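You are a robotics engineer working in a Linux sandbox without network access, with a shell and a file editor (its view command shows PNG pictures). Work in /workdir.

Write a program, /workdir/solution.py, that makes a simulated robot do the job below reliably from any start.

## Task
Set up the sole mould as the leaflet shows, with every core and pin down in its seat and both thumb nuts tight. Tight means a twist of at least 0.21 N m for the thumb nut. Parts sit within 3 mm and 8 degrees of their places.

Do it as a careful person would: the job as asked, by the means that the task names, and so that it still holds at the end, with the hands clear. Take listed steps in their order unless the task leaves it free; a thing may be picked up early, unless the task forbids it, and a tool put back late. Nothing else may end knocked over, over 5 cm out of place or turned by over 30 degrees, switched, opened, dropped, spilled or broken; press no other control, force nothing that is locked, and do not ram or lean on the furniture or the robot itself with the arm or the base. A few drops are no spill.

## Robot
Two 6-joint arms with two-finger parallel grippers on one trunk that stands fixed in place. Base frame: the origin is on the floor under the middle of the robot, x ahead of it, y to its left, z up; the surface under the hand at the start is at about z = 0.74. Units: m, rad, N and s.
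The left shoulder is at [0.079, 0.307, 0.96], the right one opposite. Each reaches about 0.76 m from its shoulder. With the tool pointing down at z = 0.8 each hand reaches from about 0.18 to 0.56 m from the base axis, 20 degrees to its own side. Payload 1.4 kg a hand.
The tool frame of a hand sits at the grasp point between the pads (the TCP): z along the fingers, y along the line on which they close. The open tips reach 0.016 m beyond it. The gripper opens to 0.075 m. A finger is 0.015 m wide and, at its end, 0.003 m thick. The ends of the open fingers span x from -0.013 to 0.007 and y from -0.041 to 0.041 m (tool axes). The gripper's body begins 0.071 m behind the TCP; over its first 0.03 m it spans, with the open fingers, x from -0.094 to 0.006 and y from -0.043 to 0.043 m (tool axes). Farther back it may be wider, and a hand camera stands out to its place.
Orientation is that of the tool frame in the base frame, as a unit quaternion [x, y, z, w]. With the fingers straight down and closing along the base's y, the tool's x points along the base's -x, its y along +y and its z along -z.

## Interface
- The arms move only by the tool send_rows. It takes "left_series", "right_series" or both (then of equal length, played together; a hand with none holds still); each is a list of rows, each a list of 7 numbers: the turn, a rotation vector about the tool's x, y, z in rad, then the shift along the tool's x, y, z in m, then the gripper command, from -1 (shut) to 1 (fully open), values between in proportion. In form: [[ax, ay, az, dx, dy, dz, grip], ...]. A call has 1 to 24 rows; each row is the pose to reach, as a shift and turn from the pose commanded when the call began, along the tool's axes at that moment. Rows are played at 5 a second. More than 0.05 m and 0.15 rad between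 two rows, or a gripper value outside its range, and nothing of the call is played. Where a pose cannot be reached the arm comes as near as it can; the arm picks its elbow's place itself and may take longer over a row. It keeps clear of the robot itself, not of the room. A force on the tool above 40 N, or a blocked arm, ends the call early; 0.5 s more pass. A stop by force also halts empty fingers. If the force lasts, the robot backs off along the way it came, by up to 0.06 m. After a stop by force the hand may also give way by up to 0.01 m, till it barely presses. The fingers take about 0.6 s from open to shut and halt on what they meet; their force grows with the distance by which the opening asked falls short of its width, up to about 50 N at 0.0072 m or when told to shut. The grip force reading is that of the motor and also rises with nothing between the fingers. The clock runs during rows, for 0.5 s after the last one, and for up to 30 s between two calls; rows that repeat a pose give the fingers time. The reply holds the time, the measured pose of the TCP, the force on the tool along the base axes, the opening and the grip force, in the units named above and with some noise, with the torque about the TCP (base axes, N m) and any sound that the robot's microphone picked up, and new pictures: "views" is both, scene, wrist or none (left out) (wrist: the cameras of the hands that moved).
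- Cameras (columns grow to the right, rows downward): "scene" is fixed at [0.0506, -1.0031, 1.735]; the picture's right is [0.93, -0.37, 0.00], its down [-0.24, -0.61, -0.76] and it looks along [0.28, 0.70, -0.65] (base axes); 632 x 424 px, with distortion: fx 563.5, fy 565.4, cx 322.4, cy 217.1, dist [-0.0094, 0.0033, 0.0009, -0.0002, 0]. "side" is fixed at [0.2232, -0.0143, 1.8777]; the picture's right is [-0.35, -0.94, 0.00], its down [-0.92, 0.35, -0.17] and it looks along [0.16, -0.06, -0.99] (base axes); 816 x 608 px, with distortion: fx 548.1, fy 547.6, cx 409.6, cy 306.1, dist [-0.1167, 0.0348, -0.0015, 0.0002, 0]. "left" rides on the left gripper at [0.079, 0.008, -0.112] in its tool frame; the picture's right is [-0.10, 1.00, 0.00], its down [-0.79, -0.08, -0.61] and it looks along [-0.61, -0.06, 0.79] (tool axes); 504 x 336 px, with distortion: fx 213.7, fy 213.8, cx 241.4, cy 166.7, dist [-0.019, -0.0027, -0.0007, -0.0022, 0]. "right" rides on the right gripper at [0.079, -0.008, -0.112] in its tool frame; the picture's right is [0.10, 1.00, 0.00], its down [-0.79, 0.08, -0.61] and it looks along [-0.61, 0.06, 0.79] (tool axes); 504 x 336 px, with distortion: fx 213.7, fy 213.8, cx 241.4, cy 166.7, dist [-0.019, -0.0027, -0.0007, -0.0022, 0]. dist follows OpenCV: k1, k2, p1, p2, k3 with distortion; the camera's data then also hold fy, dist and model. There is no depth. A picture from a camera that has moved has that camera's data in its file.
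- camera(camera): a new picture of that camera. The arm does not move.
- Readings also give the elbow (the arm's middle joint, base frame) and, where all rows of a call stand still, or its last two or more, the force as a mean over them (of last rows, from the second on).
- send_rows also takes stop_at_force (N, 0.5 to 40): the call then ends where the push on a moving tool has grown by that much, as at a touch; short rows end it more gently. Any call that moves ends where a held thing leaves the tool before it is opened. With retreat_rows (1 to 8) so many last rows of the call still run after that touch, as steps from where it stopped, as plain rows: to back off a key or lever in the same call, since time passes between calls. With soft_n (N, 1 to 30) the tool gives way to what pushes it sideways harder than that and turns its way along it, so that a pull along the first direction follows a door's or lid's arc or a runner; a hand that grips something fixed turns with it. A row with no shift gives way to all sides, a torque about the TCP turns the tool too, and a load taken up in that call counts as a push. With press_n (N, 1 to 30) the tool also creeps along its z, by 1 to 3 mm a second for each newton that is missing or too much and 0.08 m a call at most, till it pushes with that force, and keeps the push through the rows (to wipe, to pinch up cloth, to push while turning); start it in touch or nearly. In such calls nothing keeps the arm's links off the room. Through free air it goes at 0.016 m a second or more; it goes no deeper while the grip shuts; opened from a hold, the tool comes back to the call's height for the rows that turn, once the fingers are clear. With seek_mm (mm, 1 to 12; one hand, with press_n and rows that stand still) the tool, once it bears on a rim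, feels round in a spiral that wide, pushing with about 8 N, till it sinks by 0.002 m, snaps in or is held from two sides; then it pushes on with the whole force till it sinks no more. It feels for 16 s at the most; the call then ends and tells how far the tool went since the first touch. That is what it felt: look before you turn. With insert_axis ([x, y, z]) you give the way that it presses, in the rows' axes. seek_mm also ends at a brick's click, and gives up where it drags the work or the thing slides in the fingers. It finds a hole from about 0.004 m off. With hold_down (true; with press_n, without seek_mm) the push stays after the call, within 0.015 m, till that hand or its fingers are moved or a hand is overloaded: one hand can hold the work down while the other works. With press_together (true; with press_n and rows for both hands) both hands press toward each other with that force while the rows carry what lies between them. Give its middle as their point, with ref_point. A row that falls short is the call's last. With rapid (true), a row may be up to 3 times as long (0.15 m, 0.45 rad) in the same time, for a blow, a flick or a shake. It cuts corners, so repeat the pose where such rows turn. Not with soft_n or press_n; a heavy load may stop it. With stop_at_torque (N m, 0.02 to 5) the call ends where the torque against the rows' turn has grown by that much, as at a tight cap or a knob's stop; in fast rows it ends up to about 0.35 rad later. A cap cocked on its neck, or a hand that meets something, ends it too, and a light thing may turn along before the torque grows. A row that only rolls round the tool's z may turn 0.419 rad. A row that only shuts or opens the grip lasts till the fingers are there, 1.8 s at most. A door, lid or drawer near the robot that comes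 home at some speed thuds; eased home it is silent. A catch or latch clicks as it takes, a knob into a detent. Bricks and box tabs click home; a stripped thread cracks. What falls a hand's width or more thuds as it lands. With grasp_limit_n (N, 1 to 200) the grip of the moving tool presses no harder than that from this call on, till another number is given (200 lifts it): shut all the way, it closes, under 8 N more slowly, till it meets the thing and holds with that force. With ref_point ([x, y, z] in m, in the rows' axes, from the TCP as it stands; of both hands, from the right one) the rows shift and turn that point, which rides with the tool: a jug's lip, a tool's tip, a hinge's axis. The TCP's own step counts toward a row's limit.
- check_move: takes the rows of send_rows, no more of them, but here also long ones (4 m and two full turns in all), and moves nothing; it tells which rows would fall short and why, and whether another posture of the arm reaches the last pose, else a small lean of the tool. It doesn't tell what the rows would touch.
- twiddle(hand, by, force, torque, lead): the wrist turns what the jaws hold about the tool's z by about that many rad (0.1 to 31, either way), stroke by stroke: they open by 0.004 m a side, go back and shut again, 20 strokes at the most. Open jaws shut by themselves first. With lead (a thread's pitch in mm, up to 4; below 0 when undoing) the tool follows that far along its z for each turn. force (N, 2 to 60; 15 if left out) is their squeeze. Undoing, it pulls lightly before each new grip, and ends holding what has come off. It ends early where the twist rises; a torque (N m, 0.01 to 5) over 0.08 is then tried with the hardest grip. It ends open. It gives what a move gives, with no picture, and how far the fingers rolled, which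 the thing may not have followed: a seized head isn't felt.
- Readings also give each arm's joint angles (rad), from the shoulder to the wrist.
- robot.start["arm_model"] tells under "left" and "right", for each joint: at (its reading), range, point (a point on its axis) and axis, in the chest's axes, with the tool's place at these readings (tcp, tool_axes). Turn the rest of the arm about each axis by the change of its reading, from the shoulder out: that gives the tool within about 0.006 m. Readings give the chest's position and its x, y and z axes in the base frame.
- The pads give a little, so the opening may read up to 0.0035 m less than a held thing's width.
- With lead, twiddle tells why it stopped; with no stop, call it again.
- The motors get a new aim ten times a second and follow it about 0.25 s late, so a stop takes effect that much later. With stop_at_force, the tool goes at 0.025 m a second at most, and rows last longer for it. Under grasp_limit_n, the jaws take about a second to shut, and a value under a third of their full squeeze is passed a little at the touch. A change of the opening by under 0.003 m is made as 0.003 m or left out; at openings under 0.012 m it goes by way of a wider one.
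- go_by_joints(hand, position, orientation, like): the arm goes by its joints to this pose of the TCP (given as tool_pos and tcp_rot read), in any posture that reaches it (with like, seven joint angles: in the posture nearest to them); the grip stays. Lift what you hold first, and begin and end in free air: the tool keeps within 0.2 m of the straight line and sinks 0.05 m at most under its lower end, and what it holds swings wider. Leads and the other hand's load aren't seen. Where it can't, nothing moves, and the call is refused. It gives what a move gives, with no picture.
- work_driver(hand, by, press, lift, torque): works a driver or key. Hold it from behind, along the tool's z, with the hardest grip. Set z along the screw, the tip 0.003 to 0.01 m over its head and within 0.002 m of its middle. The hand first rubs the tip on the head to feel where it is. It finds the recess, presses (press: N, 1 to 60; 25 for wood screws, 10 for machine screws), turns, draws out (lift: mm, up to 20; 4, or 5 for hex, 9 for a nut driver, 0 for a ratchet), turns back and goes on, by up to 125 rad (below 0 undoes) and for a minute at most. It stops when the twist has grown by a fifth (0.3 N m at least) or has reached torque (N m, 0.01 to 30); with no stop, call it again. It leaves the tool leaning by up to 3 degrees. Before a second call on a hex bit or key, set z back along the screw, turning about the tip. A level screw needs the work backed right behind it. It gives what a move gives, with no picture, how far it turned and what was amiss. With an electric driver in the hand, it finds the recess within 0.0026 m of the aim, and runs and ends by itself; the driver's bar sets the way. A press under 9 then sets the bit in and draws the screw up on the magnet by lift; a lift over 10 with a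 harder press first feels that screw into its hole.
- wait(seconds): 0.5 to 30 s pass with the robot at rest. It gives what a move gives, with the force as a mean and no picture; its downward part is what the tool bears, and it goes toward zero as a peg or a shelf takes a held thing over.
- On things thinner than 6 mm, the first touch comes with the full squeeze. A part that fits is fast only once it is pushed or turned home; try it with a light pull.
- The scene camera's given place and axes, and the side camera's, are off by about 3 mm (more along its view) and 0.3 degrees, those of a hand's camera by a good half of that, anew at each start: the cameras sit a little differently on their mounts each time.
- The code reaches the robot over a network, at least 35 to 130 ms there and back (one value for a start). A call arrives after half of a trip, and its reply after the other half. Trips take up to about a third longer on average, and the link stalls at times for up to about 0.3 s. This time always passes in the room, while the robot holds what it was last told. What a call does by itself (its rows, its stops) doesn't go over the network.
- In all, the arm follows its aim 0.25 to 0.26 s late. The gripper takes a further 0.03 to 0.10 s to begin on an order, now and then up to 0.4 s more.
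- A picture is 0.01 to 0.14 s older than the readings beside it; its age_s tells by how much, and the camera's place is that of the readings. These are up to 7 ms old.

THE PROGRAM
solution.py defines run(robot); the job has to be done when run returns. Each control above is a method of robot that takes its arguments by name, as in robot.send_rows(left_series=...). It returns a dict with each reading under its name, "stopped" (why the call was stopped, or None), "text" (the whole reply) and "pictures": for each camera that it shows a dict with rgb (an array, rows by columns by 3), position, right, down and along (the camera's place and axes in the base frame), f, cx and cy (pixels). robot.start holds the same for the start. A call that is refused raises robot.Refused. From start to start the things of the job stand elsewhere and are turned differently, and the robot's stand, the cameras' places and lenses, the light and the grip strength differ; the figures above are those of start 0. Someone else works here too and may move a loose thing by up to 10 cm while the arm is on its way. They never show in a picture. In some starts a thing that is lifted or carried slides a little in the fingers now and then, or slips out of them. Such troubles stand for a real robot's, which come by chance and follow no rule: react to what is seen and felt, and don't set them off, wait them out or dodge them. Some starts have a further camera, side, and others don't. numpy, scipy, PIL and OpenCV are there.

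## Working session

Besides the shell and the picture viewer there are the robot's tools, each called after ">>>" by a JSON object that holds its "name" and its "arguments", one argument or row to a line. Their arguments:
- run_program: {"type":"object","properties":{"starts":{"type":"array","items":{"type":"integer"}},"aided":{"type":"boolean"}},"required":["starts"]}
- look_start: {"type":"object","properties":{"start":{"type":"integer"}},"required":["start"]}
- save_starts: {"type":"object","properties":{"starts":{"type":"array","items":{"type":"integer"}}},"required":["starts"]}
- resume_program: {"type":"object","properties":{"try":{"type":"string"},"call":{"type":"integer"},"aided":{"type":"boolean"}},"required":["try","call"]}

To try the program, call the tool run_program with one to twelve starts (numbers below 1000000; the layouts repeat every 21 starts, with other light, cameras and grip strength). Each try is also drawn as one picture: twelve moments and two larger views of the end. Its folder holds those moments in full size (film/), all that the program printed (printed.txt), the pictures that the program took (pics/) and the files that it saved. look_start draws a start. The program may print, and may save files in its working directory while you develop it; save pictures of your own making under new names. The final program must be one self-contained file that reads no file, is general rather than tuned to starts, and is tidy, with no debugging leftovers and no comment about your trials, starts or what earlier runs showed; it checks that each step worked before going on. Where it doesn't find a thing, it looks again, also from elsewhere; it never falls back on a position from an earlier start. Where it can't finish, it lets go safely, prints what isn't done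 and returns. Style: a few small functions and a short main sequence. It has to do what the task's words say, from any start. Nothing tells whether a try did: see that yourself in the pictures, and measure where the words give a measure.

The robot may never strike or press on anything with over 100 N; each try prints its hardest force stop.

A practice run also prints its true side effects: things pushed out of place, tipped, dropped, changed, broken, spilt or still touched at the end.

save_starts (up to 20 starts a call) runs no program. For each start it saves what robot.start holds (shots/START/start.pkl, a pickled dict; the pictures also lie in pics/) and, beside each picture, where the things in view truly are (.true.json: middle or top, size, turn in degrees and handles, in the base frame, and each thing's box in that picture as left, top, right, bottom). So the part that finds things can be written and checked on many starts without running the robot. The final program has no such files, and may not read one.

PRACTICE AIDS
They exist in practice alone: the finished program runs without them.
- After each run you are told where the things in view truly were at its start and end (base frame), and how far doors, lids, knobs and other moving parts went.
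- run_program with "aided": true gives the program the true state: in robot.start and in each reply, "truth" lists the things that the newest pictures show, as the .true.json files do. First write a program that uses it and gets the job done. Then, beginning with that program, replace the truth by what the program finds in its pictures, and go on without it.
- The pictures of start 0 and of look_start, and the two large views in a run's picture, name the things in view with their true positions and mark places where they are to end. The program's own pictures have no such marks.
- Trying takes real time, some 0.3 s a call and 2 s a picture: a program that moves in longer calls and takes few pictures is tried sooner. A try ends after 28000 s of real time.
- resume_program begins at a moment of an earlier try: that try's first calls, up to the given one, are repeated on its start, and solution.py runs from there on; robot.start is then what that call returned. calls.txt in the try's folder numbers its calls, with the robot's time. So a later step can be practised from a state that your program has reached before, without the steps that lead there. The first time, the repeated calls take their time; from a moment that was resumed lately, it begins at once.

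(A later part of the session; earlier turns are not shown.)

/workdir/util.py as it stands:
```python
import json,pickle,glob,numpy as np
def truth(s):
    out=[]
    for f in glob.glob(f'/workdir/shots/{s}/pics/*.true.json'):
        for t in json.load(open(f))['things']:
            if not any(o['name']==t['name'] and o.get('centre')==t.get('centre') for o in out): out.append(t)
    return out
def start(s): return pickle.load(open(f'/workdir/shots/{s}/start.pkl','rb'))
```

>>> {"name": "run_program", "arguments": {
  "starts": [84,85,86,87,88,89,90,91,92,98,104,99],
  "aided": true
}}

```text
start 84: the program ran to its end; ended at 1182 s after 769 calls; force stops 0; side effects: none; picture: runs/023_start84/film.png
truly, at the start (base frame, m): heel core middle [0.394, 0.298, 0.75], turned -113.0 degrees; left toe core middle [0.573, 0.394, 0.749], turned -110.0 degrees; size stamp middle [0.51, -0.391, 0.761], turned -115.0 degrees; strap pin middle [0.55, -0.409, 0.761], turned -115.0 degrees; strap pin middle [0.533, -0.445, 0.761], turned -115.0 degrees; left mould ring middle [0.469, 0.168, 0.749], turned -100.0 degrees; heel core middle [0.461, 0.294, 0.75], turned -86.0 degrees; right toe core middle [0.563, 0.312, 0.749], turned -101.0 degrees; size stamp middle [0.493, -0.427, 0.761], turned -115.0 degrees; strap pin middle [0.586, -0.426, 0.761], turned -115.0 degrees; strap pin middle [0.569, -0.462, 0.761], turned -115.0 degrees; right mould ring middle [0.558, -0.253, 0.749], turned -97.0 degrees; sprue bush middle [0.616, -0.462, 0.76], turned -115.0 degrees; thumb nut middle [0.66, 0.232, 0.747], turned -95.0 degrees; thumb nut middle [0.783, 0.235, 0.747], turned -55.0 degrees; pin rack middle [0.558, -0.435, 0.75], turned -115.0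 degrees
truly, at the end (base frame, m): heel core middle [0.525, 0.02, 0.776], turned -90.0 degrees; left toe core middle [0.632, 0.019, 0.775], turned -90.0 degrees; size stamp middle [0.561, -0.119, 0.773], turned -91.0 degrees; strap pin middle [0.587, -0.001, 0.773], turned -92.0 degrees; strap pin middle [0.587, 0.039, 0.773], turned -91.0 degrees; left mould ring middle [0.577, 0.02, 0.781], turned -90.0 degrees; heel core middle [0.525, -0.119, 0.776], turned -90.0 degrees; right toe core middle [0.633, -0.119, 0.776], turned -90.0 degrees; size stamp middle [0.561, 0.019, 0.773], turned -87.0 degrees; strap pin middle [0.587, -0.139, 0.773], turned -91.0 degrees; strap pin middle [0.587, -0.099, 0.773], turned -91.0 degrees; right mould ring middle [0.577, -0.118, 0.781], turned -90.0 degrees; sprue bush middle [0.555, -0.05, 0.772], turned -90.0 degrees; thumb nut middle [0.477, 0.019, 0.791], turned -145.0 degrees; thumb nut middle [0.477, -0.119, 0.791], turned -124.0 degrees; pin rack middle [0.56, -0.43, 0.75], turned -116.0 degrees
The mould is set up.

start 85: the program ran to its end; ended at 1335 s after 951 calls; force stops 0; side effects: none; picture: runs/023_start85/film.png
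truly, at the start (base frame, m): heel core middle [0.395, 0.269, 0.75], turned -86.0 degrees; left toe core middle [0.56, 0.416, 0.749], turned -86.0 degrees; size stamp middle [0.413, -0.392, 0.761], turned -111.0 degrees; strap pin middle [0.454, -0.408, 0.761], turned -111.0 degrees; strap pin middle [0.44, -0.446, 0.761], turned -111.0 degrees; left mould ring middle [0.504, 0.158, 0.749], turned -101.0 degrees; heel core middle [0.476, 0.367, 0.75], turned -72.0 degrees; right toe core middle [0.566, 0.283, 0.749], turned -116.0 degrees; size stamp middle [0.399, -0.43, 0.761], turned -111.0 degrees; strap pin middle [0.492, -0.423, 0.761], turned -111.0 degrees; strap pin middle [0.477, -0.46, 0.761], turned -111.0 degrees; right mould ring middle [0.573, -0.268, 0.749], turned -104.0 degrees; sprue bush middle [0.523, -0.457, 0.76], turned -111.0 degrees; thumb nut middle [0.637, 0.282, 0.747], turned -100.0 degrees; thumb nut middle [0.79, 0.242, 0.747], turned -88.0 degrees; pin rack middle [0.464, -0.434, 0.75], turned -111.0 degrees
truly, at the end (base frame, m): heel core middle [0.525, 0.019, 0.776], turned -90.0 degrees; left toe core middle [0.632, 0.019, 0.775], turned -90.0 degrees; size stamp middle [0.561, -0.119, 0.773], turned -92.0 degrees; strap pin middle [0.587, -0.001, 0.773], turned -93.0 degrees; strap pin middle [0.587, 0.039, 0.773], turned -91.0 degrees; left mould ring middle [0.576, 0.02, 0.781], turned -90.0 degrees; heel core middle [0.524, -0.119, 0.776], turned -90.0 degrees; right toe core middle [0.632, -0.119, 0.775], turned -90.0 degrees; size stamp middle [0.561, 0.019, 0.773], turned -91.0 degrees; strap pin middle [0.587, -0.139, 0.773], turned -91.0 degrees; strap pin middle [0.587, -0.099, 0.773], turned -92.0 degrees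; right mould ring middle [0.578, -0.118, 0.781], turned -90.0 degrees; sprue bush middle [0.555, -0.05, 0.772], turned -92.0 degrees; thumb nut middle [0.477, 0.019, 0.791], turned -157.0 degrees; thumb nut middle [0.477, -0.119, 0.791], turned -151.0 degrees; pin rack middle [0.466, -0.428, 0.75], turned -113.0 degrees
The mould is set up.

start 86: the program ran to its end; ended at 1495 s after 960 calls; force stops 2, the hardest at 40 N; side effects: none; picture: runs/023_start86/film.png
truly, at the start (base frame, m): heel core middle [0.424, 0.265, 0.75], turned -90.0 degrees; left toe core middle [0.579, 0.392, 0.749], turned -57.0 degrees; size stamp middle [0.402, -0.382, 0.761], turned -99.0 degrees; strap pin middle [0.445, -0.389, 0.761], turned -99.0 degrees; strap pin middle [0.439, -0.429, 0.761], turned -99.0 degrees; left mould ring middle [0.581, 0.153, 0.749], turned -93.0 degrees; heel core middle [0.441, 0.355, 0.75], turned -55.0 degrees; right toe core middle [0.585, 0.273, 0.749], turned -90.0 degrees; size stamp middle [0.395, -0.422, 0.761], turned -99.0 degrees; strap pin middle [0.484, -0.396, 0.761], turned -99.0 degrees; strap pin middle [0.478, -0.435, 0.761], turned -99.0 degrees; right mould ring middle [0.491, -0.256, 0.749], turned -90.0 degrees; sprue bush middle [0.523, -0.423, 0.76], turned -99.0 degrees; thumb nut middle [0.72, 0.307, 0.747], turned -90.0 degrees; thumb nut middle [0.712, 0.382, 0.747], turned -98.0 degrees; pin rack middle [0.46, -0.412, 0.75], turned -99.0 degrees
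truly, at the end (base frame, m): heel core middle [0.525, 0.019, 0.776], turned -90.0 degrees; left toe core middle [0.633, 0.019, 0.775], turned -91.0 degrees; size stamp middle [0.561, -0.119, 0.773], turned -88.0 degrees; strap pin middle [0.587, -0.001, 0.773], turned -90.0 degrees; strap pin middle [0.587, 0.039, 0.773], turned -90.0 degrees; left mould ring middle [0.577, 0.02, 0.781], turned -90.0 degrees; heel core middle [0.525, -0.119, 0.776], turned -90.0 degrees; right toe core middle [0.632, -0.119, 0.775], turned -89.0 degrees; size stamp middle [0.561, 0.019, 0.773], turned -90.0 degrees; strap pin middle [0.587, -0.139, 0.773], turned -88.0 degrees; strap pin middle [0.587, -0.099, 0.773], turned -91.0 degrees; right mould ring middle [0.577, -0.118, 0.781], turned -90.0 degrees; sprue bush middle [0.555, -0.05, 0.772], turned -90.0 degrees; thumb nut middle [0.477, -0.119, 0.791], turned -156.0 degrees; thumb nut middle [0.477, 0.019, 0.791], turned -158.0 degrees; pin rack middle [0.461, -0.412, 0.75], turned -99.0 degrees
The mould is set up.

start 87: the program ran to its end; ended at 1195 s after 818 calls; force stops 0; side effects: none; picture: runs/023_start87/film.png
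truly, at the start (base frame, m): heel core middle [0.497, 0.26, 0.75], turned -123.0 degrees; left toe core middle [0.556, 0.39, 0.749], turned -95.0 degrees; size stamp middle [0.415, -0.412, 0.761], turned -98.0 degrees; strap pin middle [0.459, -0.419, 0.761], turned -98.0 degrees; strap pin middle [0.453, -0.458, 0.761], turned -98.0 degrees; left mould ring middle [0.603, 0.145, 0.749], turned -82.0 degrees; heel core middle [0.374, 0.372, 0.75], turned -66.0 degrees; right toe core middle [0.581, 0.278, 0.749], turned -77.0 degrees; size stamp middle [0.41, -0.452, 0.761], turned -98.0 degrees; strap pin middle [0.498, -0.425, 0.761], turned -98.0 degrees; strap pin middle [0.493, -0.464, 0.761], turned -98.0 degrees; right mould ring middle [0.602, -0.271, 0.749], turned -107.0 degrees; sprue bush middle [0.537, -0.45, 0.76], turned -98.0 degrees; thumb nut middle [0.744, 0.285, 0.747], turned -113.0 degrees; thumb nut middle [0.76, 0.34, 0.747], turned -69.0 degrees; pin rack middle [0.474, -0.441, 0.75], turned -98.0 degrees
truly, at the end (base frame, m): heel core middle [0.525, -0.12, 0.776], turned -89.0 degrees; left toe core middle [0.632, 0.019, 0.775], turned -90.0 degrees; size stamp middle [0.561, -0.119, 0.773], turned -91.0 degrees; strap pin middle [0.587, -0.001, 0.773], turned -89.0 degrees; strap pin middle [0.587, 0.039, 0.773], turned -89.0 degrees; left mould ring middle [0.577, 0.02, 0.781], turned -90.0 degrees; heel core middle [0.524, 0.019, 0.776], turned -90.0 degrees; right toe core middle [0.632, -0.119, 0.775], turned -90.0 degrees; size stamp middle [0.561, 0.019, 0.773], turned -93.0 degrees; strap pin middle [0.587, -0.139, 0.773], turned -91.0 degrees; strap pin middle [0.587, -0.099, 0.773], turned -88.0 degrees; right mould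 ring middle [0.578, -0.119, 0.781], turned -90.0 degrees; sprue bush middle [0.555, -0.05, 0.772], turned -89.0 degrees; thumb nut middle [0.477, 0.019, 0.791], turned 26.0 degrees; thumb nut middle [0.477, -0.119, 0.791], turned -139.0 degrees; pin rack middle [0.475, -0.439, 0.75], turned -99.0 degrees
The mould is set up.

start 88: the program ran to its end; ended at 1099 s after 741 calls; force stops 0; side effects: none; picture: runs/023_start88/film.png
truly, at the start (base frame, m): heel core middle [0.493, 0.278, 0.75], turned -101.0 degrees; left toe core middle [0.571, 0.377, 0.749], turned -99.0 degrees; size stamp middle [0.471, -0.449, 0.761], turned -69.0 degrees; strap pin middle [0.512, -0.433, 0.761], turned -69.0 degrees; strap pin middle [0.527, -0.471, 0.761], turned -69.0 degrees; left mould ring middle [0.506, 0.169, 0.749], turned -98.0 degrees; heel core middle [0.387, 0.287, 0.75], turned -49.0 degrees; right toe core middle [0.575, 0.292, 0.749], turned -114.0 degrees; size stamp middle [0.485, -0.486, 0.761], turned -69.0 degrees; strap pin middle [0.55, -0.419, 0.761], turned -69.0 degrees; strap pin middle [0.564, -0.456, 0.761], turned -69.0 degrees; right mould ring middle [0.658, -0.293, 0.749], turned -85.0 degrees; sprue bush middle [0.596, -0.423, 0.76], turned -69.0 degrees; thumb nut middle [0.669, 0.255, 0.747], turned -81.0 degrees; thumb nut middle [0.67, 0.333, 0.747], turned -71.0 degrees; pin rack middle [0.536, -0.446, 0.75], turned -69.0 degrees
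truly, at the end (base frame, m): heel core middle [0.525, -0.118, 0.776], turned -90.0 degrees; left toe core middle [0.632, 0.019, 0.775], turned -90.0 degrees; size stamp middle [0.561, 0.019, 0.773], turned -88.0 degrees; strap pin middle [0.587, 0.039, 0.773], turned -91.0 degrees; strap pin middle [0.587, -0.001, 0.773], turned -90.0 degrees; left mould ring middle [0.577, 0.02, 0.781], turned -90.0 degrees; heel core middle [0.524, 0.019, 0.776], turned -89.0 degrees; right toe core middle [0.632, -0.119, 0.775], turned -89.0 degrees; size stamp middle [0.561, -0.119, 0.773], turned -86.0 degrees; strap pin middle [0.587, -0.099, 0.773], turned -90.0 degrees; strap pin middle [0.587, -0.139, 0.773], turned -94.0 degrees; right mould ring middle [0.577, -0.118, 0.781], turned -90.0 degrees; sprue bush middle [0.555, -0.05, 0.772], turned -29.0 degrees; thumb nut middle [0.477, 0.019, 0.791], turned -134.0 degrees; thumb nut middle [0.477, -0.119, 0.791], turned -132.0 degrees; pin rack middle [0.536, -0.447, 0.75], turned -68.0 degrees
The mould is set up.

start 89: the program ran to its end; ended at 1031 s after 670 calls; force stops 0; side effects: none; picture: runs/023_start89/film.png
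truly, at the start (base frame, m): heel core middle [0.369, 0.263, 0.75], turned -112.0 degrees; left toe core middle [0.572, 0.406, 0.749], turned -108.0 degrees; size stamp middle [0.377, -0.418, 0.761], turned -67.0 degrees; strap pin middle [0.418, -0.401, 0.761], turned -67.0 degrees; strap pin middle [0.433, -0.438, 0.761], turned -67.0 degrees; left mould ring middle [0.609, 0.151, 0.749], turned -78.0 degrees; heel core middle [0.406, 0.374, 0.75], turned -95.0 degrees; right toe core middle [0.548, 0.317, 0.749], turned -98.0 degrees; size stamp middle [0.393, -0.454, 0.761], turned -67.0 degrees; strap pin middle [0.455, -0.385, 0.761], turned -67.0 degrees; strap pin middle [0.47, -0.422, 0.761], turned -67.0 degrees; right mould ring middle [0.602, -0.269, 0.749], turned -88.0 degrees; sprue bush middle [0.501, -0.387, 0.76], turned -67.0 degrees; thumb nut middle [0.698, 0.296, 0.747], turned -65.0 degrees; thumb nut middle [0.772, 0.367, 0.747], turned -117.0 degrees; pin rack middle [0.442, -0.412, 0.75], turned -67.0 degrees
truly, at the end (base frame, m): heel core middle [0.524, 0.019, 0.776], turned -90.0 degrees; left toe core middle [0.632, 0.019, 0.775], turned -89.0 degrees; size stamp middle [0.561, 0.019, 0.773], turned -90.0 degrees; strap pin middle [0.587, 0.039, 0.773], turned -91.0 degrees; strap pin middle [0.587, -0.001, 0.773], turned -91.0 degrees; left mould ring middle [0.577, 0.02, 0.781], turned -90.0 degrees; heel core middle [0.525, -0.119, 0.776], turned -90.0 degrees; right toe core middle [0.633, -0.119, 0.775], turned -90.0 degrees; size stamp middle [0.561, -0.119, 0.773], turned -90.0 degrees; strap pin middle [0.587, -0.099, 0.773], turned -90.0 degrees; strap pin middle [0.587, -0.139, 0.773], turned -89.0 degrees; right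 mould ring middle [0.577, -0.118, 0.781], turned -90.0 degrees; sprue bush middle [0.555, -0.05, 0.772], turned -91.0 degrees; thumb nut middle [0.477, 0.019, 0.791], turned -118.0 degrees; thumb nut middle [0.477, -0.119, 0.791], turned 178.0 degrees; pin rack middle [0.441, -0.41, 0.75], turned -68.0 degrees
The mould is set up.

start 90: the program ran to its end; ended at 1091 s after 686 calls; force stops 0; side effects: none; picture: runs/023_start90/film.png
truly, at the start (base frame, m): heel core middle [0.41, 0.268, 0.75], turned -99.0 degrees; left toe core middle [0.574, 0.384, 0.749], turned -88.0 degrees; size stamp middle [0.496, -0.457, 0.761], turned -63.0 degrees; strap pin middle [0.535, -0.436, 0.761], turned -63.0 degrees; strap pin middle [0.553, -0.472, 0.761], turned -63.0 degrees; left mould ring middle [0.526, 0.177, 0.749], turned -90.0 degrees; heel core middle [0.459, 0.367, 0.75], turned -43.0 degrees; right toe core middle [0.575, 0.305, 0.749], turned -109.0 degrees; size stamp middle [0.514, -0.492, 0.761], turned -63.0 degrees; strap pin middle [0.571, -0.418, 0.761], turned -63.0 degrees; strap pin middle [0.589, -0.454, 0.761], turned -63.0 degrees; right mould ring middle [0.46, -0.266, 0.749], turned -112.0 degrees; sprue bush middle [0.617, -0.417, 0.76], turned -63.0 degrees; thumb nut middle [0.692, 0.298, 0.747], turned -83.0 degrees; thumb nut middle [0.663, 0.397, 0.747], turned -81.0 degrees; pin rack middle [0.56, -0.446, 0.75], turned -63.0 degrees
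truly, at the end (base frame, m): heel core middle [0.525, 0.019, 0.776], turned -90.0 degrees; left toe core middle [0.632, 0.019, 0.775], turned -90.0 degrees; size stamp middle [0.561, 0.019, 0.773], turned -88.0 degrees; strap pin middle [0.587, 0.039, 0.773], turned 0.0 degrees; strap pin middle [0.587, -0.001, 0.773], turned -13.0 degrees; left mould ring middle [0.577, 0.02, 0.781], turned -90.0 degrees; heel core middle [0.525, -0.119, 0.776], turned -90.0 degrees; right toe core middle [0.632, -0.119, 0.775], turned -90.0 degrees; size stamp middle [0.561, -0.119, 0.773], turned -88.0 degrees; strap pin middle [0.587, -0.099, 0.773], turned -31.0 degrees; strap pin middle [0.587, -0.139, 0.773], turned -30.0 degrees; right mould ring middle [0.577, -0.119, 0.781], turned -90.0 degrees; sprue bush middle [0.555, -0.05, 0.772], turned -14.0 degrees; thumb nut middle [0.477, -0.119, 0.791], turned -153.0 degrees; thumb nut middle [0.477, 0.019, 0.791], turned -137.0 degrees; pin rack middle [0.562, -0.445, 0.75], turned -63.0 degrees
The mould is set up.

start 91: the program ran to its end; ended at 1158 s after 730 calls; force stops 0; side effects: none; picture: runs/023_start91/film.png
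truly, at the start (base frame, m): heel core middle [0.398, 0.151, 0.75], turned -95.0 degrees; left toe core middle [0.555, 0.397, 0.749], turned -80.0 degrees; size stamp middle [0.495, -0.471, 0.761], turned -61.0 degrees; strap pin middle [0.533, -0.45, 0.761], turned -61.0 degrees; strap pin middle [0.553, -0.485, 0.761], turned -61.0 degrees; left mould ring middle [0.571, 0.147, 0.749], turned -93.0 degrees; heel core middle [0.418, 0.312, 0.75], turned -39.0 degrees; right toe core middle [0.559, 0.303, 0.749], turned -102.0 degrees; size stamp middle [0.514, -0.506, 0.761], turned -61.0 degrees; strap pin middle [0.568, -0.43, 0.761], turned -61.0 degrees; strap pin middle [0.588, -0.465, 0.761], turned -61.0 degrees; right mould ring middle [0.48, -0.3, 0.749], turned -95.0 degrees; sprue bush middle [0.615, -0.427, 0.76], turned -61.0 degrees; thumb nut middle [0.73, 0.307, 0.747], turned -91.0 degrees; thumb nut middle [0.678, 0.371, 0.747], turned -103.0 degrees; pin rack middle [0.559, -0.459, 0.75], turned -61.0 degrees
truly, at the end (base frame, m): heel core middle [0.524, 0.019, 0.776], turned -90.0 degrees; left toe core middle [0.632, 0.019, 0.775], turned -90.0 degrees; size stamp middle [0.561, 0.019, 0.773], turned -89.0 degrees; strap pin middle [0.587, 0.039, 0.773], turned 15.0 degrees; strap pin middle [0.587, -0.001, 0.773], turned -15.0 degrees; left mould ring middle [0.576, 0.02, 0.781], turned -90.0 degrees; heel core middle [0.525, -0.119, 0.776], turned -90.0 degrees; right toe core middle [0.633, -0.119, 0.775], turned -90.0 degrees; size stamp middle [0.561, -0.119, 0.773], turned -90.0 degrees; strap pin middle [0.587, -0.099, 0.773], turned -29.0 degrees; strap pin middle [0.587, -0.139, 0.773], turned -30.0 degrees; right mould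 ring middle [0.577, -0.118, 0.781], turned -90.0 degrees; sprue bush middle [0.555, -0.05, 0.772], turned -15.0 degrees; thumb nut middle [0.477, -0.119, 0.791], turned -158.0 degrees; thumb nut middle [0.477, 0.019, 0.791], turned -164.0 degrees; pin rack middle [0.56, -0.459, 0.75], turned -60.0 degrees
The mould is set up.

start 92: the program ran to its end; ended at 1633 s after 570 calls; force stops 0; side effects: none; picture: runs/023_start92/film.png
truly, at the start (base frame, m): heel core middle [0.357, 0.202, 0.75], turned -88.0 degrees; left toe core middle [0.598, 0.416, 0.749], turned -97.0 degrees; size stamp middle [0.487, -0.429, 0.761], turned -63.0 degrees; strap pin middle [0.526, -0.409, 0.761], turned -63.0 degrees; strap pin middle [0.544, -0.445, 0.761], turned -63.0 degrees; left mould ring middle [0.546, 0.158, 0.749], turned -91.0 degrees; heel core middle [0.477, 0.404, 0.75], turned -85.0 degrees; right toe core middle [0.576, 0.311, 0.749], turned -94.0 degrees; size stamp middle [0.505, -0.465, 0.761], turned -63.0 degrees; strap pin middle [0.562, -0.391, 0.761], turned -63.0 degrees; strap pin middle [0.58, -0.426, 0.761], turned -63.0 degrees; right mould ring middle [0.538, -0.273, 0.749], turned -90.0 degrees; sprue bush middle [0.608, -0.389, 0.76], turned -63.0 degrees; thumb nut middle [0.747, 0.301, 0.747], turned -76.0 degrees; thumb nut middle [0.696, 0.262, 0.747], turned -94.0 degrees; pin rack middle [0.551, -0.419, 0.75], turned -63.0 degrees
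truly, at the end (base frame, m): heel core middle [0.525, 0.019, 0.776], turned -90.0 degrees; left toe core middle [0.598, 0.416, 0.749], turned -97.0 degrees; size stamp middle [0.487, -0.429, 0.761], turned -63.0 degrees; strap pin middle [0.526, -0.409, 0.761], turned -63.0 degrees; strap pin middle [0.544, -0.445, 0.761], turned -63.0 degrees; left mould ring middle [0.546, 0.158, 0.749], turned -91.0 degrees; heel core middle [0.48, 0.408, 0.759], turned -89.0 degrees; right toe core middle [0.576, 0.311, 0.749], turned -94.0 degrees; size stamp middle [0.505, -0.465, 0.761], turned -63.0 degrees; strap pin middle [0.562, -0.391, 0.761], turned -63.0 degrees; strap pin middle [0.58, -0.426, 0.761], turned -63.0 degrees; right mould ring middle [0.538, -0.273, 0.749], turned -90.0 degrees; sprue bush middle [0.608, -0.389, 0.76], turned -63.0 degrees; thumb nut middle [0.747, 0.301, 0.747], turned -76.0 degrees; thumb nut middle [0.696, 0.262, 0.747], turned -94.0 degrees; pin rack middle [0.551, -0.419, 0.75], turned -63.0 degrees
Stopped at the right heel core: it is nowhere to be seen. Not done: right heel core, left toe core, right toe core, left size stamp, right size stamp, left strap pin of the left sole, right strap pin of the left sole, left strap pin of the right sole, right strap pin of the right sole, sprue bush, left ring, right ring, left thumb nut, right thumb nut.

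start 98: the program ran to its end; ended at 1170 s after 748 calls; force stops 1, the hardest at 40 N; side effects: none; picture: runs/023_start98/film.png
truly, at the start (base frame, m): heel core middle [0.464, 0.275, 0.75], turned -86.0 degrees; left toe core middle [0.563, 0.401, 0.749], turned -94.0 degrees; size stamp middle [0.464, -0.416, 0.761], turned -94.0 degrees; strap pin middle [0.508, -0.419, 0.761], turned -94.0 degrees; strap pin middle [0.505, -0.459, 0.761], turned -94.0 degrees; left mould ring middle [0.554, 0.181, 0.749], turned -90.0 degrees; heel core middle [0.467, 0.405, 0.75], turned -77.0 degrees; right toe core middle [0.575, 0.284, 0.749], turned -103.0 degrees; size stamp middle [0.461, -0.456, 0.761], turned -94.0 degrees; strap pin middle [0.548, -0.422, 0.761], turned -94.0 degrees; strap pin middle [0.545, -0.462, 0.761], turned -94.0 degrees; right mould ring middle [0.467, -0.269, 0.749], turned -104.0 degrees; sprue bush middle [0.588, -0.445, 0.76], turned -94.0 degrees; thumb nut middle [0.773, 0.193, 0.747], turned -63.0 degrees; thumb nut middle [0.678, 0.317, 0.747], turned -111.0 degrees; pin rack middle [0.524, -0.44, 0.75], turned -94.0 degrees
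truly, at the end (base frame, m): heel core middle [0.525, 0.019, 0.776], turned -90.0 degrees; left toe core middle [0.633, 0.019, 0.775], turned -90.0 degrees; size stamp middle [0.561, -0.119, 0.773], turned -90.0 degrees; strap pin middle [0.587, -0.001, 0.773], turned -91.0 degrees; strap pin middle [0.587, 0.039, 0.773], turned -90.0 degrees; left mould ring middle [0.577, 0.02, 0.781], turned -90.0 degrees; heel core middle [0.525, -0.119, 0.776], turned -91.0 degrees; right toe core middle [0.632, -0.119, 0.775], turned -90.0 degrees; size stamp middle [0.561, 0.019, 0.773], turned -90.0 degrees; strap pin middle [0.587, -0.139, 0.773], turned -88.0 degrees; strap pin middle [0.587, -0.099, 0.773], turned -89.0 degrees; right mould ring middle [0.577, -0.118, 0.781], turned -90.0 degrees; sprue bush middle [0.555, -0.05, 0.772], turned -87.0 degrees; thumb nut middle [0.477, -0.119, 0.791], turned -127.0 degrees; thumb nut middle [0.477, 0.019, 0.791], turned -167.0 degrees; pin rack middle [0.525, -0.44, 0.75], turned -94.0 degrees
The mould is set up.

start 104: the program ran to its end; ended at 1086 s after 759 calls; force stops 1, the hardest at 40 N; side effects: none; picture: runs/023_start104/film.png
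truly, at the start (base frame, m): heel core middle [0.427, 0.275, 0.75], turned -72.0 degrees; left toe core middle [0.579, 0.414, 0.749], turned -97.0 degrees; size stamp middle [0.477, -0.43, 0.761], turned -101.0 degrees; strap pin middle [0.52, -0.438, 0.761], turned -101.0 degrees; strap pin middle [0.513, -0.477, 0.761], turned -101.0 degrees; left mould ring middle [0.55, 0.176, 0.749], turned -87.0 degrees; heel core middle [0.434, 0.384, 0.75], turned -58.0 degrees; right toe core middle [0.559, 0.329, 0.749], turned -96.0 degrees; size stamp middle [0.47, -0.469, 0.761], turned -101.0 degrees; strap pin middle [0.56, -0.446, 0.761], turned -101.0 degrees; strap pin middle [0.552, -0.485, 0.761], turned -101.0 degrees; right mould ring middle [0.502, -0.27, 0.749], turned -63.0 degrees; sprue bush middle [0.597, -0.474, 0.76], turned -101.0 degrees; thumb nut middle [0.721, 0.243, 0.747], turned -92.0 degrees; thumb nut middle [0.638, 0.331, 0.747], turned -55.0 degrees; pin rack middle [0.534, -0.461, 0.75], turned -101.0 degrees
truly, at the end (base frame, m): heel core middle [0.524, 0.019, 0.776], turned -90.0 degrees; left toe core middle [0.632, 0.019, 0.776], turned -90.0 degrees; size stamp middle [0.561, -0.119, 0.773], turned -89.0 degrees; strap pin middle [0.587, -0.001, 0.773], turned -90.0 degrees; strap pin middle [0.587, 0.039, 0.773], turned -89.0 degrees; left mould ring middle [0.577, 0.02, 0.781], turned -90.0 degrees; heel core middle [0.525, -0.119, 0.776], turned -89.0 degrees; right toe core middle [0.632, -0.119, 0.775], turned -90.0 degrees; size stamp middle [0.561, 0.019, 0.773], turned -87.0 degrees; strap pin middle [0.587, -0.139, 0.773], turned -91.0 degrees; strap pin middle [0.587, -0.099, 0.773], turned -91.0 degrees; right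 mould ring middle [0.577, -0.118, 0.781], turned -90.0 degrees; sprue bush middle [0.555, -0.05, 0.772], turned -89.0 degrees; thumb nut middle [0.477, -0.119, 0.791], turned -161.0 degrees; thumb nut middle [0.477, 0.019, 0.791], turned -120.0 degrees; pin rack middle [0.535, -0.459, 0.75], turned -102.0 degrees
The mould is set up.

start 99: the program ran to its end; ended at 1163 s after 791 calls; force stops 0; side effects: none; picture: runs/023_start99/film.png
truly, at the start (base frame, m): heel core middle [0.371, 0.172, 0.75], turned -116.0 degrees; left toe core middle [0.563, 0.408, 0.749], turned -68.0 degrees; size stamp middle [0.434, -0.385, 0.761], turned -118.0 degrees; strap pin middle [0.473, -0.406, 0.761], turned -118.0 degrees; strap pin middle [0.454, -0.441, 0.761], turned -118.0 degrees; left mould ring middle [0.546, 0.166, 0.749], turned -97.0 degrees; heel core middle [0.371, 0.265, 0.75], turned -104.0 degrees; right toe core middle [0.56, 0.281, 0.749], turned -107.0 degrees; size stamp middle [0.416, -0.42, 0.761], turned -118.0 degrees; strap pin middle [0.508, -0.425, 0.761], turned -118.0 degrees; strap pin middle [0.49, -0.46, 0.761], turned -118.0 degrees; right mould ring middle [0.501, -0.266, 0.749], turned -102.0 degrees; sprue bush middle [0.536, -0.462, 0.76], turned -118.0 degrees; thumb nut middle [0.714, 0.278, 0.747], turned -123.0 degrees; thumb nut middle [0.745, 0.353, 0.747], turned -63.0 degrees; pin rack middle [0.48, -0.432, 0.75], turned -118.0 degrees
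truly, at the end (base frame, m): heel core middle [0.524, 0.019, 0.776], turned -90.0 degrees; left toe core middle [0.633, 0.019, 0.775], turned -90.0 degrees; size stamp middle [0.561, -0.119, 0.773], turned -88.0 degrees; strap pin middle [0.587, -0.001, 0.773], turned -91.0 degrees; strap pin middle [0.587, 0.039, 0.773], turned -90.0 degrees; left mould ring middle [0.576, 0.02, 0.781], turned -90.0 degrees; heel core middle [0.525, -0.119, 0.776], turned -90.0 degrees; right toe core middle [0.632, -0.119, 0.775], turned -90.0 degrees; size stamp middle [0.561, 0.019, 0.773], turned -88.0 degrees; strap pin middle [0.587, -0.139, 0.773], turned -88.0 degrees; strap pin middle [0.587, -0.099, 0.773], turned -88.0 degrees; right mould ring middle [0.578, -0.118, 0.781], turned -90.0 degrees; sprue bush middle [0.555, -0.05, 0.772], turned -92.0 degrees; thumb nut middle [0.477, 0.019, 0.791], turned -159.0 degrees; thumb nut middle [0.477, -0.119, 0.791], turned -132.0 degrees; pin rack middle [0.481, -0.431, 0.75], turned -119.0 degrees
The mould is set up.
```

```bash
cd /workdir; ls; wc -l src/*.py; cat dev.py | head -150
```

```text
build.sh
dev.py
ed.py
exp
kin0.py
mock.py
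old
pics
runs
shots
solution.py
src
start0
util.py
v
  185 src/arm.py
  568 src/job.py
  155 src/kin.py
   39 src/log.py
  150 src/plan.py
  180 src/shapes.py
  247 src/vision.py
  293 src/world.py
 1817 total
import sys,os,glob,json,pickle,time
sys.path.insert(0,'/workdir')
from util import *
for _f in ('kin','log','shapes','vision','world','arm','plan','job'):
    if os.path.exists(f'/workdir/src/{_f}.py'): exec(compile(open(f'/workdir/src/{_f}.py').read(),f'src/{_f}.py','exec'))
np.set_printoptions(suppress=True,linewidth=200,precision=4)
def raw(v): return np.clip(v.rgb,0,255).astype(np.uint8)
def ortho(v,T,xr,yr,res):
    xs=np.arange(xr[0],xr[1],res);ys=np.arange(yr[1],yr[0],-res)
    X,Y=np.meshgrid(xs,ys)
    uv=v.project(apply(T,np.stack([X,Y,0*X],-1))).astype(np.float32)
    return cv2.remap(raw(v),uv[...,0],uv[...,1],cv2.INTER_CUBIC)
def save(name,im,k=1):
    if k!=1: im=cv2.resize(im,None,fx=k,fy=k,interpolation=cv2.INTER_CUBIC if k>1 else cv2.INTER_AREA)
    cv2.imwrite(f'/workdir/v/{name}.png',im[...,::-1] if im.ndim==3 else im)
def grid(ims,n):
    ims=list(ims)
    while len(ims)%n: ims.append(np.zeros_like(ims[0]))
    return np.vstack([np.hstack(ims[i:i+n]) for i in range(0,len(ims),n)])
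def load(run):
    f=open(sorted(glob.glob(f'/workdir/runs/{run}/log.pkl')+glob.glob(f'/workdir/runs/{run}*/log.pkl'),key=len)[0],'rb');L=[]
    while True:
        try: L.append(pickle.load(f))
        except Exception: return L
gam=lambda im,g=0.6:(255*(im/255.)**g).astype(np.uint8)
def draw(v,E,k=3,g=0.7,col=(255,0,0),im=None):
    if im is None: im=cv2.resize(gam(raw(v),g),None,fx=k,fy=k,interpolation=cv2.INTER_CUBIC)
    at=v.project(E[:,:3]);at=at[lookup(v.blocked,at)==0]
    for u in np.rint((at+0.5)*k-0.5).astype(int):
        if 0<=u[0]<im.shape[1] and 0<=u[1]<im.shape[0]: im[u[1]:u[1]+1+(k>3),u[0]:u[0]+1+(k>3)]=col
    return im
class Fake:
    def __init__(s,st): s.start=st
def true_world(s):
    w=World(Fake(start(s)));w.put(w.plate,flat(0.579,-0.05,TABLE,-np.pi/2));tr=truth(s)
    key=lambda n:'heel' if 'heel' in n else 'nut' if 'nut' in n else n.replace('mould ','')
    for t in w.things[1:]:
        if t.parent is None:
            for o in tr:
                if key(o['name'])==key(t.name): w.put(t,flat(*o['centre'][:2],TABLE,o['yaw']*DEG));tr.remove(o);break
    return w
def lean_of(H): return np.arctan2(-H[2,0],-H[2,2])/DEG
def fmt(x,k=1000,d=1): return '['+' '.join(f'{v*k:.{d}f}' for v in x)+']'
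def xyz(T): return fmt(T[:3,3])+f' yaw {np.arctan2(T[1,0],T[0,0])/DEG:.0f} tilt {np.arccos(np.clip(T[2,2],-1,1))/DEG:.1f}'
def story(run,a=0,b=10**9,kinds=None,L=None):
    for n,g,r,c in L or load(run):
        if not a<=c<=b: continue
        if r and r.get('stopped'): print(c,'STOPPED',r['stopped'])
        if r and n!='start':
            for k in r:
                if 'sound' in k or 'heard' in k: print(c,k,r[k])
        if kinds and n not in kinds.split(): continue
        if n=='learn': print(c,n,g['thing'],f"sur {g['surprise']:.0f} sh {g['share']:.2f} len {g['length']:.0f}",fmt(g['motion']))
        elif n=='state': print(c,n,g['hand'][0],fmt(g['tool'][:3,3]),'q',fmt(g['q'],1000,0),'lag',fmt(g['aim']-g['rest'],1000,0),f"{g['opening']*1000:.1f}")
        elif n=='plan': print(c,n,g['thing'],g['hand'],f"lean {lean_of(g['hold']):.0f} head {g['grip'][2]/DEG:.0f} cost {g['cost']:.1f}",g['final'])
        elif n=='look': print(c,n,g['hand'],g['seen'])
        elif r is None and n!='send':
            print(c,n,*[f'{k}='+(xyz(v) if getattr(v,'shape',0)==(4,4) else fmt(v) if isinstance(v,np.ndarray) else f'{v:.3g}' if isinstance(v,float) else str(v)) for k,v in g.items() if k not in('weighted','q','hand','held')])
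KINDS={t.name:t.kind for t in list_seats(None,None)};KINDS.update({'plate':PLATE,'pin rack':RACK})
def looks(run,L=None):
    out={};pic=None
    for n,g,r,c in L or load(run):
        if n=='camera': pic=r['pictures'][g['camera']];tr=r.get('truth')
        if n=='look': out[c]=dict(g,pic=pic,truth=tr,c=c)
    return out
def view_of(g):
    v=View(g['pic']);v.T=g['cam'];v.blocked=hand_mask(v,g['tool'],g['opening']);return v
def overlay(g,k=2,crop=None,lines=True,gm=0.7):
    v=view_of(g);im=cv2.resize(gam(g['pic']['rgb'],gm),None,fx=k,fy=k,interpolation=cv2.INTER_CUBIC)
    if lines:
        for n,T in g['things'].items(): draw(v,v.edges(KINDS[n].layers,T),k,im=im,col=(0,255,255) if n==g['held'] else (255,0,0))
    if crop: im=np.ascontiguousarray(im[crop[1]*k:crop[3]*k,crop[0]*k:crop[2]*k])
    cv2.putText(im,str(g['c']),(3,16),0,0.6,(255,255,0),2);return im
KEY=lambda n:next(k for k in ['heel','left toe','right toe','stamp','strap','bush','left ring','right ring','nut','rack','plate',''] if k in n.replace('mould ',''))
MID={'heel':(0,-0.0005,.0105),'left toe':(0,0,.0095),'right toe':(0,0,.0095),'stamp':(0,0,.0145),'strap':(0,0,.015),'bush':(0,0,.014),'left ring':(0,-0.0018,.009),'right ring':(0,-0.0018,.009),'nut':(0,0,.0075),'rack':(0,0,0.01)}
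def true_of(g,name,T=None):
    T=g['things'][name] if T is None else T;p=apply(flat(0.579,-0.05,TABLE,-np.pi/2)@inv(g['things']['plate'])@T,MID[KEY(name)]);C=[o for o in g['truth'] or [] if KEY(o['name'])==KEY(name) and 'centre' in o]
    if C:
        o=min(C,key=lambda o:np.linalg.norm(o['centre']-p));return o,np.array(o['centre'])-p
    return None,None
def heldstory(run,L=None,a=0,b=10**9):
    last=None;LK=looks(run,L)
    for c,g in LK.items():
        if g['held'] and a<=c<=b:
            o,d=true_of(g,g['held']);T=g['things'][g['held']]
            if g['held']!=last: print();print(g['held'],end=': ');prev=None
            last=g['held']
            if o is None: print(c,'none',end=' | ');continue
            cur=np.r_[d*1000,(o['tilt']-np.arccos(min(1,T[2,2]))/DEG)/1.5]
            if prev is None or np.abs(cur-prev).max()>1.3: print(c,fmt(d),f"t{o['tilt']:.0f}/{np.arccos(min(1,T[2,2]))/DEG:.0f}",end=' | ');prev=cur
    print()
def slides(run,L=None,thr=1.5):
    """true in-hand change from the first picture after the grasp"""
    L=L or load(run);LK=looks(run,L);took=[(c,g) for n,g,r,c in L if n=='took']
    for c0,t in took:
        out=[];prev=None
        for c,g in LK.items():
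            if c<c0: continue
            if c>c0 and g['held']!=t['thing']: break
            if g['q'][2]<-0.98: continue
            T=g['tool']@t['local'];o,d=true_of(g,t['thing'],T)
            if o is None or np.linalg.norm(d)>0.03: continue
            dy=(o['yaw']-yaw_of(T)/DEG+180)%360-180
            cur=np.r_[d*1000,(o['tilt']-np.arccos(min(1,T[2,2]))/DEG)/1.5]
            if prev is None or np.abs(cur-prev).max()>thr: out.append(f"{c} z{T[2,3]*1000:.0f} {fmt(d,1000,0)} t{o['tilt']:.0f}/{np.arccos(min(1,T[2,2]))/DEG:.0f}");prev=cur
        print(KEY(t['thing']),' | '.join(out[:6]))
def troubles(pat,extra='slid'):
    for d in sorted(glob.glob(f'/workdir/runs/{pat}_start*'),key=lambda d:int(d.split('start')[-1].split('_')[0])):
        L=load(d.split('/')[-1]);out=[];last=None
        for n,g,r,c in L:
            t=None
            if r and n!='start' and r.get('heard'): t=f"<{r['heard']}>"
            if n=='trouble': t=f"{KEY(g['thing'])}: {g['text'].split('): ')[-1][:28]}"
            if n=='slid' and 'slid' in extra: t=f"SLID {KEY(g['thing'])} {g['near']:.2f}>{g['far']:.2f} {fmt(g['by'],1000,0)}"
            if t: out.append(f'{c}' if t==last else f'| {c} {t}');last=t
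        print(d.split('/')[-1],*out)
def runs_of(pat): return [d.split('/')[-1] for d in sorted(glob.glob(f'/workdir/runs/{pat}_start*'),key=lambda d:int(d.split('start')[-1].split('_')[0]))]
def entries(pat):
    """per part: pushes of each entry"""
    for run in runs_of(pat):
        out='';n_trim=0
        for n,g,r,c in load(run):
            if n=='took': out+=' '+KEY(g['thing']).split()[-1][:2]+':';n_trim=0
            if n=='trim': n_trim+=1
            if n=='lowered': out+=f'({n_trim})';n_trim=0
            if n=='pushed': out+='p'
        print(run,out,c)
def recov(pat,only=None,w=1500):
    for run in runs_of(pat) or [pat]:
        L=load(run);out='';tr=None;last=None;things=None
        for n,g,r,c in L:
            if n=='camera' and g['camera'] in SIDE: tr=r.get('truth')
            if n=='look': things=g['things']
            t=None
            if n=='trouble': t=g['text'].split('): ')[-1].replace('it is ','').replace('the hand ','')[:16];t=('\n  '+KEY(g['thing'])+' ' if t=='dropped' else '')+t
            if n=='found':
                o,d=true_of(dict(things=things,truth=tr),g['thing'],g['T']) if tr else (None,None)
                t=f"FOUND {g['spot'] or ''} t{np.arccos(np.clip(g['T'][2,2],-1,1))/DEG:.0f}"+(f"/{o['tilt']} {fmt(d,1000,0)}" if o else '')
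            if n=='plan': t=f"plan {g['hand'][0]}{np.arctan2(-g['hold'][2,0],-g['hold'][2,2])/DEG:.0f}{'F' if g['final'] else ''}"
            if n in('took','lowered','drag'): t=n[:3]
            if t and t!=last: out+=f'|{c} {t}'
            last=t or last
        if only is None: print(run,out[:w]);continue
        for l in out.split('\n'):
            if any(k in l[:14] for k in only.split()): print(run[-7:],l[:w])
def crop(g,name,w=50,T=None,size=300,lines=False,gm=0.8):
    v=view_of(g);T=g['things'][name] if T is None else T;u=v.project(apply(T,UP*0.015)).astype(int);k=size//(2*w)
    im=cv2.resize(gam(g['pic']['rgb'],gm),None,fx=k,fy=k,interpolation=cv2.INTER_CUBIC)
    if lines: draw(v,v.edges(KINDS[name].layers,T),k,im=im)
    u=np.clip(u,0,[503,335])*k;im=cv2.copyMakeBorder(im,w*k,w*k,w*k,w*k,0)[u[1]:u[1]+2*w*k,u[0]:u[0]+2*w*k]
```

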